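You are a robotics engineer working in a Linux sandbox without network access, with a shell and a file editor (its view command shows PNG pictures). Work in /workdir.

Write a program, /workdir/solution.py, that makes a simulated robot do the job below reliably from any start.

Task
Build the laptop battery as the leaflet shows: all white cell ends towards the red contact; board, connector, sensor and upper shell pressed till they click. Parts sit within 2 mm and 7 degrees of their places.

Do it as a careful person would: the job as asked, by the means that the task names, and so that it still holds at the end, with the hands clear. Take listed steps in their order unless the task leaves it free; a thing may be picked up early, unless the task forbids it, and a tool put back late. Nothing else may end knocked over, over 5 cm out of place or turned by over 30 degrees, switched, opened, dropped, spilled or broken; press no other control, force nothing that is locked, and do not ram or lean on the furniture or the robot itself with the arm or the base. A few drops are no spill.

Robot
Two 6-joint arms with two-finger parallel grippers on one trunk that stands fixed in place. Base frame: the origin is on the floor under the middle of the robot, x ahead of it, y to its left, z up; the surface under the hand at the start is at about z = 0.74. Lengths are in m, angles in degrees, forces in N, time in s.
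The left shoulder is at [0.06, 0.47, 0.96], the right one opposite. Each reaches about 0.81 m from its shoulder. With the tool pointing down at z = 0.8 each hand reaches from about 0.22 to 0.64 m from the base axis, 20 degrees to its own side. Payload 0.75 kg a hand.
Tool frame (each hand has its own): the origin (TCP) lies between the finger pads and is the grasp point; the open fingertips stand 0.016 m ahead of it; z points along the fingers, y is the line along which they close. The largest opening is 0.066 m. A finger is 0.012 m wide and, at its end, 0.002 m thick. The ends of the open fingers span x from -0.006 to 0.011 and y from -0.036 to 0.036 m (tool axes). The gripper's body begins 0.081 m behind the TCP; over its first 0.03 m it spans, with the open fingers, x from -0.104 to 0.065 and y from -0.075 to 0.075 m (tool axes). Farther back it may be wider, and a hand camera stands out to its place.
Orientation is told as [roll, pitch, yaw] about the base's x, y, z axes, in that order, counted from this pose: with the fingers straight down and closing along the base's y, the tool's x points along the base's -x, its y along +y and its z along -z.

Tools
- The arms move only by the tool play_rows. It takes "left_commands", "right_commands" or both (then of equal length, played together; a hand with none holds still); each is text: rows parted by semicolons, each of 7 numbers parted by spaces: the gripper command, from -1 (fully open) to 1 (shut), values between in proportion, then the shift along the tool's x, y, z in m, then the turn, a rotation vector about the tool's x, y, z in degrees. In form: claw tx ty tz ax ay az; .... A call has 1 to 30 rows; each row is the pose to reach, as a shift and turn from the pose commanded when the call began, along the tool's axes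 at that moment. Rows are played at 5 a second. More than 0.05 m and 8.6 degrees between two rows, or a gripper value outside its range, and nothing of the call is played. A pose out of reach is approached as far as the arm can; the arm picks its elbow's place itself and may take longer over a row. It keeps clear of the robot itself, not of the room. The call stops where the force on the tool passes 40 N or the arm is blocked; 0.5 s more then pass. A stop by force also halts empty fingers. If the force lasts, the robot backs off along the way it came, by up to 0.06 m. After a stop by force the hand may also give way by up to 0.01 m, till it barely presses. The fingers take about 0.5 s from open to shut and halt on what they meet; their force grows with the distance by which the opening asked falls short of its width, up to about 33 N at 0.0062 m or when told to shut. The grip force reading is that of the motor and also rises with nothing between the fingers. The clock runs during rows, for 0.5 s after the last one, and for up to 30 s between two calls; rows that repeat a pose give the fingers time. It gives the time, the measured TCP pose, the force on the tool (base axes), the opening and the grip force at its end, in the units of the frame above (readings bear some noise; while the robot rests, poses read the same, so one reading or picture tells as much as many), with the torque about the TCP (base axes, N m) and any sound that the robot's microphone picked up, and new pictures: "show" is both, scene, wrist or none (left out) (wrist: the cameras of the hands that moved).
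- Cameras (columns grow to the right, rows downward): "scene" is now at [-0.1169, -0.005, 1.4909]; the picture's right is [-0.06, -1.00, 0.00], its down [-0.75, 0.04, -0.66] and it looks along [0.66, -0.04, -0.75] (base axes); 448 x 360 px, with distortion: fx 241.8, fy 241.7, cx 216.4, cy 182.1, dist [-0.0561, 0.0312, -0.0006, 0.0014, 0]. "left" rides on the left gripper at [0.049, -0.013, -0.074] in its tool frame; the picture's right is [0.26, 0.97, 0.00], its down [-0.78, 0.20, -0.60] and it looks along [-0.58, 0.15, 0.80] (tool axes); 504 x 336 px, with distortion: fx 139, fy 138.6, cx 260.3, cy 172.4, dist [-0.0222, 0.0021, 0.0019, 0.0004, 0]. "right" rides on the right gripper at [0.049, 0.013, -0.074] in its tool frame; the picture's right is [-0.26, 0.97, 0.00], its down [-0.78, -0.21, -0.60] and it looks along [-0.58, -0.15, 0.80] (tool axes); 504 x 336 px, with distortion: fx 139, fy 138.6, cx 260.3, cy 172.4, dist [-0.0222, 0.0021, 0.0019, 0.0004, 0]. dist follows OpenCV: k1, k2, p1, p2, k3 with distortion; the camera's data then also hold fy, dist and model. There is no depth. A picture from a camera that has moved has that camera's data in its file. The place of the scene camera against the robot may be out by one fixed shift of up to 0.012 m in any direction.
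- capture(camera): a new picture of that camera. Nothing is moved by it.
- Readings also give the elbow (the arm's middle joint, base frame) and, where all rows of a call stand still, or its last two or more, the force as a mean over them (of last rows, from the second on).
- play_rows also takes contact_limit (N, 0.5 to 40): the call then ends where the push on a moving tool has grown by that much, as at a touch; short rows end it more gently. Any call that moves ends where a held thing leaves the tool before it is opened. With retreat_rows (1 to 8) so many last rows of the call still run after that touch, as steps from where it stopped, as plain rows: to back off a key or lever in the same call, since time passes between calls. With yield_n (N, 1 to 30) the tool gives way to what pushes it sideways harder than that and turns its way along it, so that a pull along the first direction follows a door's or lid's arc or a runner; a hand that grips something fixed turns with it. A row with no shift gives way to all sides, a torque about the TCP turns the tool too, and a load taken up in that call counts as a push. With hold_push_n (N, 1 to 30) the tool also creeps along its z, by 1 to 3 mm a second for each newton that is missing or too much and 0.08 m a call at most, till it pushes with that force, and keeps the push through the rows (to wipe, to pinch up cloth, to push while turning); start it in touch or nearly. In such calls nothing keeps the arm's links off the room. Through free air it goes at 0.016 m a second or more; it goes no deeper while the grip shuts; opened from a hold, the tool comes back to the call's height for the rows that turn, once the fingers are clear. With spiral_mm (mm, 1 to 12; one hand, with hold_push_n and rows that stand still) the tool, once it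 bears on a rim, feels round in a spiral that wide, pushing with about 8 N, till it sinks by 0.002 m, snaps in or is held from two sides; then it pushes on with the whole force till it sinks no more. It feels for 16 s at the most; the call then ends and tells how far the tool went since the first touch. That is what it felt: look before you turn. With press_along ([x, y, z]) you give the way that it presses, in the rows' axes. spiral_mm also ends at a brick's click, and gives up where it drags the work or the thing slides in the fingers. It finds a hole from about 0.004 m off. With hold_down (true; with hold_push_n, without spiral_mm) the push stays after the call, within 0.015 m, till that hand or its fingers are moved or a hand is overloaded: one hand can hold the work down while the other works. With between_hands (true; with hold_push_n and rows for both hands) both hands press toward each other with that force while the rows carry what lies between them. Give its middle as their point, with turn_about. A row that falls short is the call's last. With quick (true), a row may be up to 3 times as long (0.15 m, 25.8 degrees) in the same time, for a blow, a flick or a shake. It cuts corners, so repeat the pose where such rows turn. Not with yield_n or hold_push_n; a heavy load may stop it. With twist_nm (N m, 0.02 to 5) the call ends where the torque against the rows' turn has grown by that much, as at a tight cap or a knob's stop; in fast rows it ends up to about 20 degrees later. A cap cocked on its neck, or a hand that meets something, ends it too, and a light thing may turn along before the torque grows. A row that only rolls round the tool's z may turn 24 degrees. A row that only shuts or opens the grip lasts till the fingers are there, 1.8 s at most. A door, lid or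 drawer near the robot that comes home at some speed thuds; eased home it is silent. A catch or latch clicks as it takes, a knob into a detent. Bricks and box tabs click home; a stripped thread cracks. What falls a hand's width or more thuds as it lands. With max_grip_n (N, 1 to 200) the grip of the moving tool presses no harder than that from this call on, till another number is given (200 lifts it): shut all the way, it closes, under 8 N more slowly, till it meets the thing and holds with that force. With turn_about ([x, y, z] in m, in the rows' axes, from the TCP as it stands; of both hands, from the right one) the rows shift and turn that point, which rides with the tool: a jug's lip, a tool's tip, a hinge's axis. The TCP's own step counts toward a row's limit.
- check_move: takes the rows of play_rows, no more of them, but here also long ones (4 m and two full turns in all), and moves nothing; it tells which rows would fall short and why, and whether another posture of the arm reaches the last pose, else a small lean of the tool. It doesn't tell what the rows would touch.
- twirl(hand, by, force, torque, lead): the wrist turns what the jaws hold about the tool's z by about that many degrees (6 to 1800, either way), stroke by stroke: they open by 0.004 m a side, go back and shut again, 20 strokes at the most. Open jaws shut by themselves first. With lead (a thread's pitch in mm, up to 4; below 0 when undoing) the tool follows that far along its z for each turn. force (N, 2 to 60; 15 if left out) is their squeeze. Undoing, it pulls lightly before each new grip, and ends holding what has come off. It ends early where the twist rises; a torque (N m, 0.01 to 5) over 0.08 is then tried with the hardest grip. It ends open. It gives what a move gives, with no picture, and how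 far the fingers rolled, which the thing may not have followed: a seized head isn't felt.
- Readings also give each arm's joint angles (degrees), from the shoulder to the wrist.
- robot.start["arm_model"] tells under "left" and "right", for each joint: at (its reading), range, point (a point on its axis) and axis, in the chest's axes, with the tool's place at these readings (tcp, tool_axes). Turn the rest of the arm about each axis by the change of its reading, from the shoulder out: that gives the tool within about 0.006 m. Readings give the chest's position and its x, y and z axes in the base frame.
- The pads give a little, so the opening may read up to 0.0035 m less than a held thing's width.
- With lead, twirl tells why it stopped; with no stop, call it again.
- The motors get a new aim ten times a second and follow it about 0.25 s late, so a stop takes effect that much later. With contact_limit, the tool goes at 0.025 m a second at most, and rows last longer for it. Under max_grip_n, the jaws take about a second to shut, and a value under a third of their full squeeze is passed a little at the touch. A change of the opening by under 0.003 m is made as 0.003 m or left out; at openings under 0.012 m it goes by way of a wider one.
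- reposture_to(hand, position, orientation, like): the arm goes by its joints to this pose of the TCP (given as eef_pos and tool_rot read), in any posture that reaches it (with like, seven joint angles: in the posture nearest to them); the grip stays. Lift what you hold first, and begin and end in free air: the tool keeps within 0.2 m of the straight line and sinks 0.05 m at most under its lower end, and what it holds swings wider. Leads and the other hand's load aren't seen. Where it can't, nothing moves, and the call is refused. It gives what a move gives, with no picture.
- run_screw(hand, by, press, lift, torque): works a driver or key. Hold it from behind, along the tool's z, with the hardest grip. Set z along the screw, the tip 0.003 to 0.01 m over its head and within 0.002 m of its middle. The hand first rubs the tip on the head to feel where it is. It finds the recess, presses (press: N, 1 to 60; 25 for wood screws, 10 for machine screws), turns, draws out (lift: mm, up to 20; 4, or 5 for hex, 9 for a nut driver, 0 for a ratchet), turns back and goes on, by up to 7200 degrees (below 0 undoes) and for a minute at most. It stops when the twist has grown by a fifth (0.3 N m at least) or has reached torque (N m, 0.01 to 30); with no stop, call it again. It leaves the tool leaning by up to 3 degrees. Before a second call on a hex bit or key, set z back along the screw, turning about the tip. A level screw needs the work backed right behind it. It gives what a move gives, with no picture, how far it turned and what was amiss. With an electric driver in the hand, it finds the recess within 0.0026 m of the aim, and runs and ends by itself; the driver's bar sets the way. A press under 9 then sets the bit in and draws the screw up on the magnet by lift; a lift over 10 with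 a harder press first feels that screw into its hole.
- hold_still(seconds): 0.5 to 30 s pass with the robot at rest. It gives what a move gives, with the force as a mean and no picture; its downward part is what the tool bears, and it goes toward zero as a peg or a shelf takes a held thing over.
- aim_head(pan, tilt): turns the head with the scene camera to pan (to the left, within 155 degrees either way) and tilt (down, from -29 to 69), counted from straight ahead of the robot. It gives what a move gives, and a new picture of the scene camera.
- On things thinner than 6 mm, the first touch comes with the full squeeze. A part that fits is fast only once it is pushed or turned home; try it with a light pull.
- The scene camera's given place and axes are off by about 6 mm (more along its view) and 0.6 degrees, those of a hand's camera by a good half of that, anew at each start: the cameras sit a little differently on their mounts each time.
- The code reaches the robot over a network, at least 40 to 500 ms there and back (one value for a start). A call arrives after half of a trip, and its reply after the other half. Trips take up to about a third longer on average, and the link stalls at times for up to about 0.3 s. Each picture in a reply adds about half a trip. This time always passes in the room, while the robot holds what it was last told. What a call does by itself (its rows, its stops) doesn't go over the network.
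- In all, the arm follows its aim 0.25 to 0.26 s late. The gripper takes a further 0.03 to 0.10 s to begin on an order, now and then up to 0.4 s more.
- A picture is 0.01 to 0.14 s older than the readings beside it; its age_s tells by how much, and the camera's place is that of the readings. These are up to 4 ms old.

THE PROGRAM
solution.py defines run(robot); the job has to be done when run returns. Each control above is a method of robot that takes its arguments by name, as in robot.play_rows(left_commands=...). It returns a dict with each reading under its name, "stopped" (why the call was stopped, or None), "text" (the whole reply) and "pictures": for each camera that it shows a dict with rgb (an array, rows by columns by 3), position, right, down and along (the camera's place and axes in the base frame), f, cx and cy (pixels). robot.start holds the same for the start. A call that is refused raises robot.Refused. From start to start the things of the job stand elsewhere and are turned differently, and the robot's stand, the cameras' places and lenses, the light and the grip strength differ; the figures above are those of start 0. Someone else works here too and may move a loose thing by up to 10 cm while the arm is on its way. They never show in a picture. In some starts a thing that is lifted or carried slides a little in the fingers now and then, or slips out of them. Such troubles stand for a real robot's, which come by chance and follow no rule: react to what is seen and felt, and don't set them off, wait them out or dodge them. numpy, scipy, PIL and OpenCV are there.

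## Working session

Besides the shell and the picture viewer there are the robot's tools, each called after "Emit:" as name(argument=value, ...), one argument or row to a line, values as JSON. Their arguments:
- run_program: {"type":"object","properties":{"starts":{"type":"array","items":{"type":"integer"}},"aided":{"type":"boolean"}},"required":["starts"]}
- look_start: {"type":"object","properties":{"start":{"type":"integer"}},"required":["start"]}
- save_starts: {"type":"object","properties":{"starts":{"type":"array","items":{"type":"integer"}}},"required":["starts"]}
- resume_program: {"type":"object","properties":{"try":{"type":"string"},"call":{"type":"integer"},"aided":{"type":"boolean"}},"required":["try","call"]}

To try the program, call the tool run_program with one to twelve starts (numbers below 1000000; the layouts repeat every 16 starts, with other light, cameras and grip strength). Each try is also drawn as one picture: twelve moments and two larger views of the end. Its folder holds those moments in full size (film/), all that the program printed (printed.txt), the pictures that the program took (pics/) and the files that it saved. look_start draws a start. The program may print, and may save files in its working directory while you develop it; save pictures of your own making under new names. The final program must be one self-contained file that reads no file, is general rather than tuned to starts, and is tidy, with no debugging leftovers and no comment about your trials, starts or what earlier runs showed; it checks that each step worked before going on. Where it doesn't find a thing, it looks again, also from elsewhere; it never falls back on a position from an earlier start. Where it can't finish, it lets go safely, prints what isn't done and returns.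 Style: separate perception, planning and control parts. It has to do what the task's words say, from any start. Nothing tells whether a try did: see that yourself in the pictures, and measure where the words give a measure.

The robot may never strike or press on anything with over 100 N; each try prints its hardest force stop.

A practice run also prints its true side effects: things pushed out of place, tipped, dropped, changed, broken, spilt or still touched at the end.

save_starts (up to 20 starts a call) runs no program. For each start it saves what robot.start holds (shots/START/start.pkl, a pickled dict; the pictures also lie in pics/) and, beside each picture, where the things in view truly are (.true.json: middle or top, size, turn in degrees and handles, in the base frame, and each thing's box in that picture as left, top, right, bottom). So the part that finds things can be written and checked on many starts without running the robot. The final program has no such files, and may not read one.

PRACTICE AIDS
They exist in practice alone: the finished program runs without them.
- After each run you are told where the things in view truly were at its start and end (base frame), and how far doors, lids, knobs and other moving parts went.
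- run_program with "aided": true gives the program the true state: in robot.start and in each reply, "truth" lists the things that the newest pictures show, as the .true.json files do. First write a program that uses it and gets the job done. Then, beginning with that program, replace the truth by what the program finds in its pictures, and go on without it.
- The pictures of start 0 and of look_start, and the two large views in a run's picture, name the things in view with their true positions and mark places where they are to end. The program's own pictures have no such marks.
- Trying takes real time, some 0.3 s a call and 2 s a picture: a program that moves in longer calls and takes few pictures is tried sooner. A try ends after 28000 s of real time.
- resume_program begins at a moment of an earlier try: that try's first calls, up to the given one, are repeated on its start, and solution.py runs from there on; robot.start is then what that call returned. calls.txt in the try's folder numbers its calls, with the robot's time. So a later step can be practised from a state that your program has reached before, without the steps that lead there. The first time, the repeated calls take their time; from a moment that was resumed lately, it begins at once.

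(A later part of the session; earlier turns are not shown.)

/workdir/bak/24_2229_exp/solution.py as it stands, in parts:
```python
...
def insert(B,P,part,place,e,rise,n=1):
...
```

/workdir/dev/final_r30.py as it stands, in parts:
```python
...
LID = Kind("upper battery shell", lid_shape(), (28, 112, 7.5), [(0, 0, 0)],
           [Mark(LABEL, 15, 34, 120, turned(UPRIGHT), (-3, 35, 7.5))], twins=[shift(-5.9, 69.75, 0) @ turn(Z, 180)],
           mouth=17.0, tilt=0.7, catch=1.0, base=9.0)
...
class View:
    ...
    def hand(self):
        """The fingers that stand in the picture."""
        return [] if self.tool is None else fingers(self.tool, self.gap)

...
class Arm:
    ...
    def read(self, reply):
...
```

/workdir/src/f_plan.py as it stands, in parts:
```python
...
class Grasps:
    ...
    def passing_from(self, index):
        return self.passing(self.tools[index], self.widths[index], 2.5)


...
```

View /workdir/v/a.png

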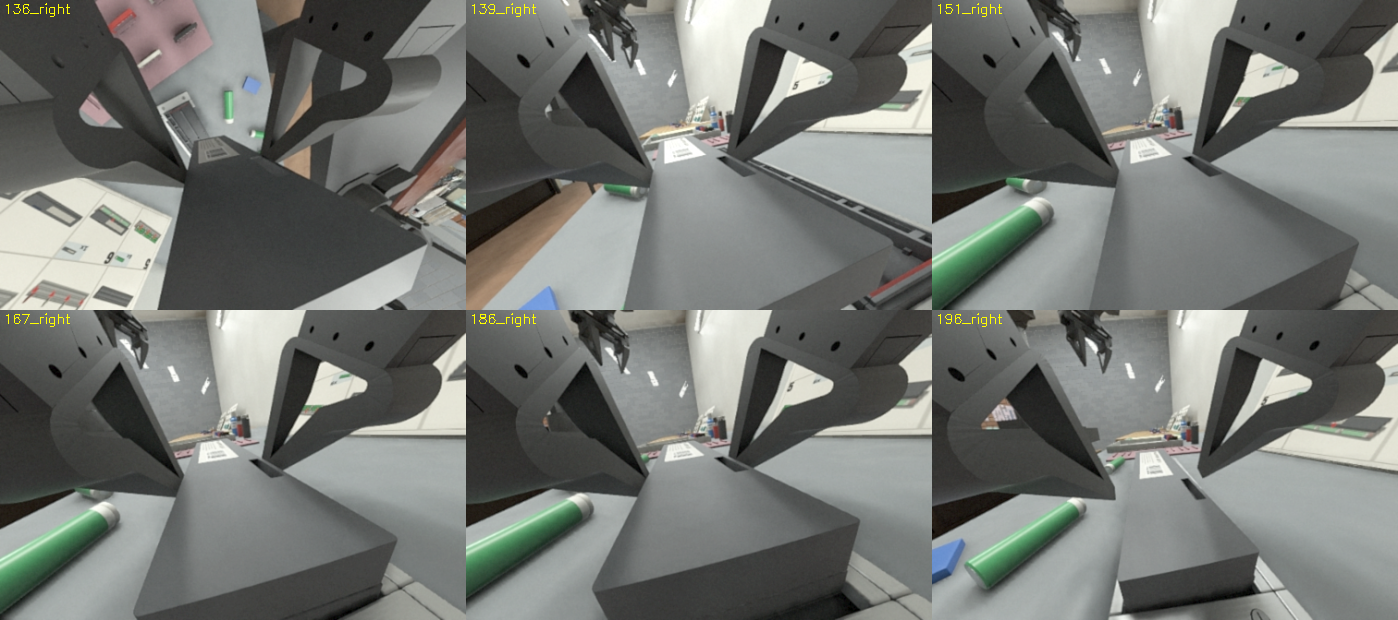

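```bash
cd /workdir; grep -n "def " src/f_plan.py; sed -n '/def stand_cost/,/def meeting/p' src/f_plan.py
```

```text
20:def finger_cloud(openings):
26:def hand_cloud(opening):
30:def clearance(points, solids):
43:def pointing(tip, yaw=0.0, lean=0.0, towards=0.0):
48:def drawn_back(tool, way):
52:def spread_for(width):
57:def loosened(kind, width):
62:def hands_apart(tool, width, tools, widths, spare):
85:    def __init__(self, kind):
111:    def side_for(self, tool):
115:    def passing(self, tool, width, spare=0.0):
127:    def cost_like(self, tool):
131:    def passing_from(self, index):
146:    def __init__(self, kind, seat, end):
156:    def pose(self, height, tilt=0.0, back=0.0, across=0.0, yaw=0.0):
161:    def state(self, T):
165:    def strayed(self, T):
169:    def sunk(self, T):
179:    def __init__(self, bench, arms):
183:    def closeness(tools, poses, way):
188:    def stand_cost(self, arm, tools, openings, but=None, spare=1.0):
208:    def pick_costs(self, arm, part, but=None):
216:    def least_pick_cost(self, part, but=None):
220:    def stretch_cost(arm, tools, wanted):
224:    def place_costs(self, arm, part, place, tools, widths, spare=1.0):
244:    def entry(self, part, place):
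251:    def holds(self, part, place):
276:    def by_hand_over(self, part, ends, best, fee, start, grasp, spin, passing):
295:    def by_stopover(self, part, ends, best, fee, start, grasp):
314:    def cheapest(self, costs):
319:    def trial_poses(self):
325:    def meeting(self, part, giving, taking):
342:    def room_for(self, part, poses):
348:    def stopover(self, part, giving, taking=None):
369:    def touch(self, part, points, yaws=range(0, 360, 30)):
379:    def pull(self, part):
383:        def remoteness(T):
386:        def ground(T, margin=0):
414:    def sights(self, arm, seed):
429:    def best_sights(self, arm, tools, costs, apart):
439:    def tools_round(self, spot, low, high, lean, count):
445:    def closer_sights(self, arm, spot):
451:    def side_sights(self, arm, part):
467:    def crowded(self, tool):
472:    def route(self, arm, goal):
497:    def raised(arm, q, height):
509:    def joint_steps(arm, a, b):
    def stand_cost(self, arm, tools, openings, but=None, spare=1.0):
        """What it costs to have the tool at a stack of poses; infinite where it cannot be.
        Plans for later keep something to spare, so that a closer look does not upset them."""
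        cost, able = np.full(tools.shape[:-2], np.inf), tools[..., 2, 2] < -0.6 - 0.06 * spare
        margin = np.zeros(able.shape)
        margin[able] = np.minimum(arm.calibration.margin(tools[able]),
                                  arm.calibration.margin(drawn_back(tools[able], 35)) + 1)
        able &= margin > 2.5 * spare
        if able.any():
            solids, chosen = self.bench.solids(but), tools[able]
            tips = apply(chosen, finger_cloud(np.broadcast_to(openings, able.shape)[able]))
            body, beside = apply(chosen, BODY_POINTS), clearance(tips, solids)
            over = np.minimum(clearance(body, solids), body[..., 2].min(1) - TABLE_Z)
            cramped = self.bench.clutter.cost(tips, body) if self.bench.clutter else 0
            clear = (tips[..., 2].min(1) > TABLE_Z - 5 + 2 * spare) & (beside > spare - 0.8) & (over > 6 * spare)
            cost[able] = np.where(clear, 2 / (1 + beside.clip(0)) ** 2 + 8 / over.clip(3) + 4 / margin[able].clip(2)
                                  + 3 * (1 + chosen[:, 2, 2]) + cramped + 10 * self.closeness(chosen, arm.mishaps, 60),
                                  np.inf)
        return cost

    def pick_costs(self, arm, part, but=None):
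        """For each symmetry and grasp. A grasp like one that has been tried in vain costs more, and
        so does one with a finger higher than the other: a cell would roll out under it."""
        grasps = GRASPS[part.kind]
        tools = part.lying @ grasps.spun
        return (self.stand_cost(arm, tools, spread_for(grasps.widths), but or part) + grasps.costs
                + 2 * self.closeness(tools, self.tried, 20) + 50 * np.abs(tools[..., 2, 1]) ** 3)

    def least_pick_cost(self, part, but=None):
        return min(self.pick_costs(arm, part, but).min() for arm in self.arms)

    @staticmethod
    def stretch_cost(arm, tools, wanted):
        """A nearly stretched arm is too clumsy for putting a part in."""
        return ((wanted - arm.calibration.margin(tools)).clip(0, 20) / 4) ** 2

    def place_costs(self, arm, part, place, tools, widths, spare=1.0):
        """For each end that may lead, each symmetry and each of the tool poses.
        The short parts are gripped anew at their middle for pressing."""
        kind, costs = part.kind, []
        tools = np.where((widths < 2 * kind.half[0] + 1)[:, None, None], kind.alike[:, None] @ tools, np.eye(4))
        entries = [Entry(kind, self.bench.seat(place), end) for end in (1, -1)]
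        openings = loosened(kind, widths) + 4 * spare * (kind is CELL)
        home = self.stand_cost(arm, entries[0].last @ tools, openings, part, spare)
        if kind in (CONNECTOR, SENSOR):
            central = tools - np.multiply.outer((tools @ TIP)[..., 1, 3], shift(Y) - np.eye(4))
            home += self.stretch_cost(arm, entries[0].seat @ central, 17)
        for entry in entries:
            costs.append(np.full(home.shape, np.inf))
            able = np.isfinite(home)
            leading = entry.pose(entry.deep, 1, 1.5) @ tools[able]
            standing = self.stand_cost(arm, leading, np.broadcast_to(widths, able.shape)[able], part, spare)
            costs[-1][able] = (0.6 * home[able] + 3 * self.closeness(leading, self.tried, 20)
                               + self.stretch_cost(arm, leading, 15) + 0.4 * standing)
        return np.array(costs)

    def entry(self, part, place):
        """The cost, the symmetry and the way for putting a part in as it is held; or None."""
        costs = self.place_costs(part.holder, part, place, inv(part.in_hand)[None], np.array([part.width]), 0.0)[..., 0]
        end, spin = np.unravel_index(costs.argmin(), costs.shape)
        if np.isfinite(costs.min()):
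            return costs.min(), inv(part.kind.alike[spin]), Entry(part.kind, self.bench.seat(place), (1, -1)[end])

    def holds(self, part, place):
        """The least cost of bringing a part to its place, and the series of grasps for that: it may change
        hands twice, of which the first time by way of the table. If it is held, that grasp is the first."""
        grasps, plans, starts = GRASPS[part.kind], [(np.inf, None)], []
        ends = {arm: self.place_costs(arm, part, place, grasps.tools, grasps.widths).min((0, 1)) + 2 * grasps.costs
                for arm in self.arms}
        if part.holder:
            held, direct = Grasp(part.holder, inv(part.in_hand), part.width), self.entry(part, place)
            starts.append((0.0, held, UPRIGHT, lambda: grasps.passing(held.tool, held.width)))
            plans += [(direct[0] + 2 * grasps.cost_like(held.tool), [held])] if direct else []
        for arm in () if part.holder else self.arms:
            costs = self.pick_costs(arm, part)
            spins, costs = part.kind.alike[costs.argmin(0)], costs.min(0)
            for k in {*self.cheapest(costs), *self.cheapest(costs + ends[arm])[:1]}:
                grasp = Grasp(arm, spins[k] @ grasps.tools[k], grasps.widths[k])
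                starts.append((costs[k], grasp, spins[k], functools.partial(grasps.passing_from, k)))
                plans.append((costs[k] + ends[arm][k], [grasp]))
        best, fee = min(plans, key=lambda plan: plan[0]), self.REGRASP + 0.5 * part.regrasps
        starts.sort(key=lambda start: start[0])
        for cost, *start in starts:
            best = self.by_hand_over(part, ends, best, fee, cost + fee + 5 * (part.kind is LID), *start)
        for cost, grasp, *_ in starts[:4]:
            best = self.by_stopover(part, ends, best, fee, cost + fee + grasps.cost_like(grasp.tool), grasp)
        return best

    def by_hand_over(self, part, ends, best, fee, start, grasp, spin, passing):
        """The best plan so far, or a better one in which the other hand takes over from that grasp."""
        grasps, giver, taker = GRASPS[part.kind], grasp.arm, grasp.arm.other
        if start + min(ends[taker].min(), fee + ends[giver].min()) >= best[0]:
            return best
        onward, tools = passing()
        options = [(start + (onward + ends[taker])[k], k, None) for k in self.cheapest(onward + ends[taker])[:3]]
        for last in self.cheapest(ends[giver]) if part.kind not in (CELL, LID) else ():
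            rest = start + fee + ends[giver][last]
            if rest < best[0]:
                via = onward + grasps.costs + grasps.passing_from(last)[0]
                options += [(rest + via[k], k, last) for k in self.cheapest(via)[:2]]
        for cost, k, last in sorted(options, key=lambda option: option[0]):
            series = [grasp, Grasp(taker, spin @ tools[k], grasps.widths[k], True)]
            series += [] if last is None else [Grasp(giver, spin @ grasps.tools[last], grasps.widths[last], True)]
            if cost < best[0] and all(self.meeting(part, *pair) is not None for pair in zip(series, series[1:])):
                return cost, series
        return best

    def by_stopover(self, part, ends, best, fee, start, grasp):
        """The best plan so far, or a better one in which the part is set down from that grasp."""
        grasps, options = GRASPS[part.kind], []
        downward = (grasps.side_for(grasp.tool) @ grasps.tools)[:, 2, 2] < -0.7
        above = np.where((part.kind is CELL) | downward, 0, np.inf)
        for arm in self.arms:
            options += [(ends[arm][k], [Grasp(arm, grasps.tools[k], grasps.widths[k])])
                        for k in self.cheapest(ends[arm] + above)[:2]]
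            for last in self.cheapest(np.where(above, ends[arm], np.inf))[:4] if start + fee + 1 < best[0] else ():
                via = fee + ends[arm][last] + grasps.costs + grasps.passing_from(last)[0] + above
                options += [(via[k], [Grasp(arm.other, grasps.tools[k], grasps.widths[k]),
                                      Grasp(arm, grasps.tools[last], grasps.widths[last], True)])
                            for k in self.cheapest(via)[:1]]
        for cost, series in sorted(options, key=lambda option: option[0]):
            if start + cost + 1 < best[0] and (len(series) == 1 or self.meeting(part, *series) is not None):
                cost += start + self.stopover(part, grasp, series[0])[0]
                best = min(best, (cost, [grasp, *series]), key=lambda plan: plan[0])
        return best

    def cheapest(self, costs):
        order = np.argsort(costs)[:self.FEW]
        return order[np.isfinite(costs[order])].tolist()

    def trial_poses(self):
        chance, poses = np.random.default_rng(0), np.tile(np.eye(4), (20000, 1, 1))
        poses[:, :3, :3] = Rotation.random(len(poses), chance).as_matrix()
        poses[:, :3, 3] = chance.uniform((330, -50, 830), (420, 50, 980), (len(poses), 3))
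        return poses

    def meeting(self, part, giving, taking):
```

```bash
cd /workdir; sed -n '/def room_for/,/def touch/p' src/f_plan.py; sed -n '/def set_down/,/def touch/p' src/h_handle.py; cat dev/lib.py | head -40; ls runs/032_start193/st | tr '\n' ' '
```

```text
    def room_for(self, part, poses):
        """How much bare table there is round a part at each of some poses. A lost part may still be where it was."""
        points, lost = apply(poses, part.kind.cloud), [(kind.solid, T) for kind, T in self.bench.decoys]
        return np.minimum(self.bench.clutter.at(self.bench.clutter.room, points).min(1),
                          clearance(points, self.bench.solids(part) + lost))

    def stopover(self, part, giving, taking=None):
        """The cost and the pose of a place on the table where a hand can set a part down, and
        where it can be taken again with a given grasp. If it is only to be got rid of, it may be let go askew."""
        kind, chance, side = part.kind, np.random.default_rng(0), GRASPS[part.kind].side_for(giving.tool)
        if not taking and (side @ giving.tool)[2, 2] > -0.75:
            side = pose((DOWN @ inv(giving.tool))[:3, :3])
        tips = apply(side @ giving.tool, finger_cloud(spread_for(giving.width)))
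        poses = np.tile(np.eye(4), (8000, 1, 1))
        poses[:, :3, :3] = Chain.spin(2, chance.uniform(-180, 180, len(poses)))
        poses[:, :2, 3] = chance.uniform((285, -300), (640, 300), (len(poses), 2))
        poses[:, 2, 3] = TABLE_Z + max(kind.height(side), -2.9 - tips[:, 2].min())
        holds = [giving._replace(tool=side @ giving.tool)]
        holds += [taking if kind is CELL else taking._replace(tool=side @ taking.tool)] if taking else []
        for arm, tool, *_ in holds:
            poses = poses[arm.calibration.margin(poses @ tool) > 4]
        room = self.room_for(part, poses @ side) if len(poses) else np.zeros(0)
        poses, room = poses[room > 8][:300], room[room > 8][:300]
        cost = 12 / room + sum(self.stand_cost(arm, poses @ tool, spread_for(width), part)
                               for arm, tool, width, _ in holds)
        return (cost.min(), poses[cost.argmin()] @ side) if np.isfinite(cost).any() else (np.inf, None)

    def touch(self, part, points, yaws=range(0, 360, 30)):
    def set_down(self, part, taking=None):
        arm = part.holder
        spot = self.planner.stopover(part, Grasp(arm, inv(part.in_hand), part.width), taking)[1]
        if spot is None:
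            raise Trouble("there is no room for the %s" % part.kind.name)
        self.rig.make_way(arm)
        self.watch(part, self.rig.travel(arm, shift(0, 0, 22) @ spot @ inv(part.in_hand), show=True))
        spot = min((spot @ twin for twin in part.kind.twins), key=lambda T: distance(T, part.pose)[1])
        arm.move(shift(0, 0, 4) @ spot @ inv(part.in_hand), 8)
        arm.bear(spot @ inv(part.in_hand), -2.5 * Z, 4)
        part.regrasps += 1
        self.sight(part, [self.let_go(part)], self.NEAR)

    def touch(self, arm, tool):
import glob,pickle,sys,time,os,json
sys.path.insert(0,'/workdir/dev')
for _f in sorted(glob.glob('/workdir/src/[a-z]_*.py')): exec(compile(open(_f).read(),_f,'exec'))
from mont import mont,bgr,zoom
np.set_printoptions(suppress=True,linewidth=200,precision=2)
if 'TABLE_TONE' not in globals(): TABLE_TONE=np.array([125.,132,138])
def overlay(view,bodies,others=(),crop=None,z=4,gamma=0.6,reach=400,col=(0,255,0)):
    o=Outline(view,bodies,others,reach)
    px=o.locate(o.edges(bodies))[0] if len(o.edge) else np.zeros((0,2))
    if crop is None:
        lo=np.maximum(px.min(0)-8,0).astype(int); hi=np.minimum(px.max(0)+8,[view.width,view.height]).astype(int); crop=(*lo,*hi)
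    im=bgr({'rgb':view.rgb.clip(0,255).astype(np.uint8)},crop,z,False,gamma)
    for u,v in (px-crop[:2]+.5)*z:
        if 0<=u<im.shape[1] and 0<=v<im.shape[0]: im[int(v),int(u)]=col
    return im
def load(run): return pickle.load(open(glob.glob('/workdir/runs/%s/D.pkl'%run)[0],'rb'))
def pic(d): return d['o']['pictures'][d['side']]
def trace_fit(*a): pass
def trace_call(*a): pass
def note(*a): pass
def survey(s):
    D=load('012_start%d'%s); views=[]
    for d in D['views']:
        v=View(d['pic']); v.pose,v.tool,v.gap,v.q,v.side=d['pose'],d['tool'],d['gap'],d['q'],d['side']; views.append(v)
    S=View(D['scene']); S.rgb*=table_gain(S,D['shell'])
    for vs in(views[:9],views[9:]):
        g=np.median([table_gain(v,D['shell']) for v in vs[:4]],0)
        for v in vs: v.rgb*=g
    return D,views,S
def truth_pose(t):
    T=shift(np.array(t['centre'])*1000); n=t['name']
    if 'contact' in n: return T@turn(Z,t['yaw'])
    if n in('control board','connector','heat sensor'): return T@turn(Z,t['yaw']+270)@turn(Y,t['tilt'])
    return T@turn(Z,t['yaw']+90)@turn(X,0)
def truth_parts(s):
    names={k.name:k for k in KINDS}; seen={}
    for f in sorted(glob.glob('/workdir/shots/%d/pics/*.true.json'%(s%16))):
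        for t in json.load(open(f))['things']:
            if t['name'] in names: seen[tuple(t['centre'])]=(names[t['name']],truth_pose(t))
    return list(seen.values())
13.pkl 
```

```bash
cd /workdir; sed -n 172,182p src/f_plan.py; python3 - <<'E'
import sys; sys.path.insert(0,'dev'); from ed import *
sub('f_plan.py',"best = self.by_hand_over(part, ends, best, fee, cost + fee + 5 * (part.kind is LID), *start)","best = self.by_hand_over(part, ends, best, fee, cost + fee + self.unwieldiness(part), *start)")
sub('f_plan.py',"""                via = fee + ends[arm][last] + grasps.costs + grasps.passing_from(last)[0] + above
""","""                rest = fee + self.unwieldiness(part) + ends[arm][last]
                via = rest + grasps.costs + grasps.passing_from(last)[0] + above
""")
sub('f_plan.py',"""    def by_hand_over(self, part,""","""    @staticmethod
    def unwieldiness(part):
        \"\"\"What it costs on top to pass a part from hand to hand.\"\"\"
        return 5 * (part.kind is LID)

    def by_hand_over(self, part,""")
E
dev/save r32; dev/final; wc solution.py; python3 -c "import ast;ast.parse(open('solution.py').read())"; cp solution.py dev/final_r32.py; diff dev/final_r30.py dev/final_r32.py
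```

```text
class Planner:
    """Plans within what the bench knows."""

    REGRASP, FEW, TALL = 2.0, 14, 170

    def __init__(self, bench, arms):
        self.bench, self.arms, self.tried, self.chance = bench, arms, [], np.random.default_rng(0)

    @staticmethod
lines 2868 longest 120 over 120: 0
  2868  17773 147121 solution.py
197,198c197,198
< TABLE_TONE = np.array([130.0, 130.0, 130.0])
< GREY, DARK, BLACK, METAL = (122, 121, 121), (58, 58, 58), (45, 44, 43), (200, 196, 190)
---
> TABLE_TONE, LID_TONE = np.array([130.0, 130.0, 130.0]), 114
> GREY, HOLLOW, DARK, BLACK, METAL = (122, 121, 121), (80, 80, 80), (58, 58, 58), (45, 44, 43), (200, 196, 190)
350c350,351
<     shape = Shape().box((-28, 28), (-112, 112), (-7.5, 7.5), grey(114))
---
>     shape = Shape().box((-28, 28), (-112, 112), (-7.5, 7.5), grey(LID_TONE))
>     shape.patch((-26, 26), (-110, 110), -7.5, HOLLOW)
370,371c371,372
<            [Mark(LABEL, 15, 34, 120, turned(UPRIGHT), (-3, 35, 7.5))], twins=[shift(-5.9, 69.75, 0) @ turn(Z, 180)],
<            mouth=17.0, tilt=0.7, catch=1.0, base=9.0)
---
>            [Mark(LABEL, 15, 34, 120, turned(UPRIGHT), (-3, 35, 7.5)), Mark(HOLLOW, 10, 54, 222, [turn(Y, 180)])],
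>            twins=[shift(-5.9, 69.75, 0) @ turn(Z, 180)], mouth=17.0, tilt=0.7, catch=1.0, base=9.0)
753a755,768
> def lightness_seen(view, T, xs, ys, limit, others):
>     """From -1 to 1: how much a patch on top of the upper shell is seen to be lighter than a limit.
>     Held on its side, the top may be in the shade, which its bare margins tell."""
>     def shown(xs, ys):
>         eye, points = view.pose[:3, 3], apply(T, level(xs, ys, LID.half[2]))
>         tone = sample(view, view.rgb, points).mean(-1).ravel()
>         free = cast(others, eye, points.reshape(-1, 3) - eye, -2.0)[0] > 1
>         return tone[(tone > 0) & free & (apply(inv(T), eye)[2] > 0)]
> 
>     margins = shown(np.array([-24.0, 24]), np.arange(-105, 106, 5.0))
>     light = np.median(margins) / LID_TONE if T[2, 2] < 0.8 and len(margins) else 1
>     return np.clip((shown(xs, ys) / light - limit) / 20, -1, 1).sum() / (len(xs) * len(ys))
> 
> 
755,759c770,781
<     """How much a picture speaks for the upper shell's dark window being where its pose says."""
<     eye, points = view.pose[:3, 3], apply(T, level(np.array([20.5, 22.5]), np.arange(-67, -42, 2.0), LID.half[2]))
<     tone = sample(view, view.rgb, points).mean(-1).ravel()
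<     shown = (tone > 0) & (cast(others, eye, points.reshape(-1, 3) - eye, -2.0)[0] > 1)
<     return 120 * np.clip((75 - tone[shown]) / 20, -1, 1).sum() / len(tone)
---
>     return -lightness_seen(view, T, np.array([20.5, 22.5]), np.arange(-67, -42, 2.0), 75, others)
> 
> 
> def label_seen(view, T, others):
>     return lightness_seen(view, T, np.arange(-15, 10, 3.0), np.arange(-20, 91, 5.0), 140, others)
> 
> 
> def wrong_way_up(view, T, others):
>     """Whether the upper shell's label is missing from the face that should have it, or shows on the other."""
>     if T[2, 2] > 0:
>         return label_seen(view, T, others) < -0.15
>     return max(label_seen(view, T @ turn(axis, 180), others) for axis in (X, Y)) > 0.15
954c976,981
<         self.twins, self.evidence = self.kind.twins, np.zeros(len(self.kind.twins))
---
>         self.twins = np.array(turned(UPRIGHT)) if self.upturned else self.kind.twins
>         self.evidence = np.zeros(len(self.twins))
> 
>     @property
>     def upturned(self):
>         return self.kind is LID and self.pose[2, 2] < 0
1120c1147,1148
<                  for score, T in survey.find(kind, mark, missing + 5, liking)]
---
>                  for score, T in survey.find(kind, mark, missing + 5, liking)
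>                  if mark.colour != HOLLOW or not self.over_shell(T[:3, 3])]
1205a1234
>             seen_as = views[-1], body[1], beside + sights[-1][2]
1207c1236
<                 evidence = pins_seen(views[-1], body[1], beside + sights[-1][2])
---
>                 evidence = pins_seen(*seen_as)
1209c1238
<                 evidence = window_seen(views[-1], body[1], beside + sights[-1][2])
---
>                 evidence = 120 * window_seen(*seen_as) + 150 * label_seen(*seen_as)
1253a1283,1284
>         if kind is LID and wrong_way_up(views[-1], found.pose, self.around(views[-1], part)):
>             return False
1281a1313
>         part.in_hand = part.in_hand @ min(part.twins, key=lambda twin: distance(start @ twin, found.pose)[1])
1283d1314
<         part.in_hand = part.in_hand @ min(part.kind.twins, key=lambda twin: distance(start @ twin, part.lying)[1])
1536c1567,1569
<             if close == entry or half[close] > 29 or (kind in (CELL, LID) and (close, entry, side) != (0, 2, 1)):
---
>             if close == entry or half[close] > 29:
>                 continue
>             if kind in (CELL, LID) and (close, entry) != (0, 2) or kind is CELL and side < 0:
1717c1750
<             best = self.by_hand_over(part, ends, best, fee, cost + fee + 5 * (part.kind is LID), *start)
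---
>             best = self.by_hand_over(part, ends, best, fee, cost + fee + self.unwieldiness(part), *start)
1721a1755,1759
>     @staticmethod
>     def unwieldiness(part):
>         """What it costs on top to pass a part from hand to hand."""
>         return 5 * (part.kind is LID)
> 
1737c1775
<             if cost < best[0] and all(self.meeting(*pair) is not None for pair in zip(series, series[1:])):
---
>             if cost < best[0] and all(self.meeting(part, *pair) is not None for pair in zip(series, series[1:])):
1750c1788,1789
<                 via = fee + ends[arm][last] + grasps.costs + grasps.passing_from(last)[0] + above
---
>                 rest = fee + self.unwieldiness(part) + ends[arm][last]
>                 via = rest + grasps.costs + grasps.passing_from(last)[0] + above
1755c1794
<             if start + cost + 1 < best[0] and (len(series) == 1 or self.meeting(*series) is not None):
---
>             if start + cost + 1 < best[0] and (len(series) == 1 or self.meeting(part, *series) is not None):
1771c1810
<     def meeting(self, giving, taking):
---
>     def meeting(self, part, giving, taking):
1776a1816
>         poses = poses[apply(poses, part.kind.cloud)[..., 2].min(1) > TABLE_Z + 0.6 * part.kind.half[1]]
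1891c1931
<         """Low poses from which a hand sees the table round a spot."""
---
>         """Low poses from which a hand sees the table round a spot, if possible not from over other things."""
1894c1934
<         return self.best_sights(arm, tools, np.hypot(aim[:, 0] - 55, aim[:, 1]) / 20, 70)
---
>         return self.best_sights(arm, tools, np.hypot(aim[:, 0] - 55, aim[:, 1]) / 20 + 5 * self.crowded(tools), 70)
1915c1955
<         return clutter and clutter.at(clutter.beside, body[body[:, 2] < TABLE_Z + self.TALL]).any()
---
>         return bool(clutter) and (clutter.at(clutter.beside, body) * (body[..., 2] < TABLE_Z + self.TALL)).any(-1)
2260c2300,2301
<         """The last of the way to a part, and the grip."""
---
>         """The last of the way to a part, and the grip. A finger that lands on the edge of the upper shell
>         is not pushed on, for that would tip it over."""
2265c2306,2309
<         arm.settle(goal, 1.2, tries=2, free=False)
---
>         if part.kind is not LID or part.holder:
>             arm.settle(goal, 1.2, tries=2, free=False)
>         elif arm.miss(goal)[2] > -4.5:
>             arm.settle(goal, 2.5, tries=2, free=False)
2343c2387
<         self.watch(part, self.rig.travel(giver, self.planner.meeting(giving, taking) @ giving.tool, show=True))
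---
>         self.watch(part, self.rig.travel(giver, self.planner.meeting(part, giving, taking) @ giving.tool, show=True))
2619c2663,2664
<         return part.presses < 3 and np.abs(offset[:, :2]).max() < 2.5 and offset[:, 2].max() < part.kind.mouth - 1.0
---
>         inside = np.abs(offset[:, :2]).max() < 2.5 and offset[:, 2].max() < part.kind.mouth - 1.0
>         return inside and part.presses < 3 and not part.upturned
```

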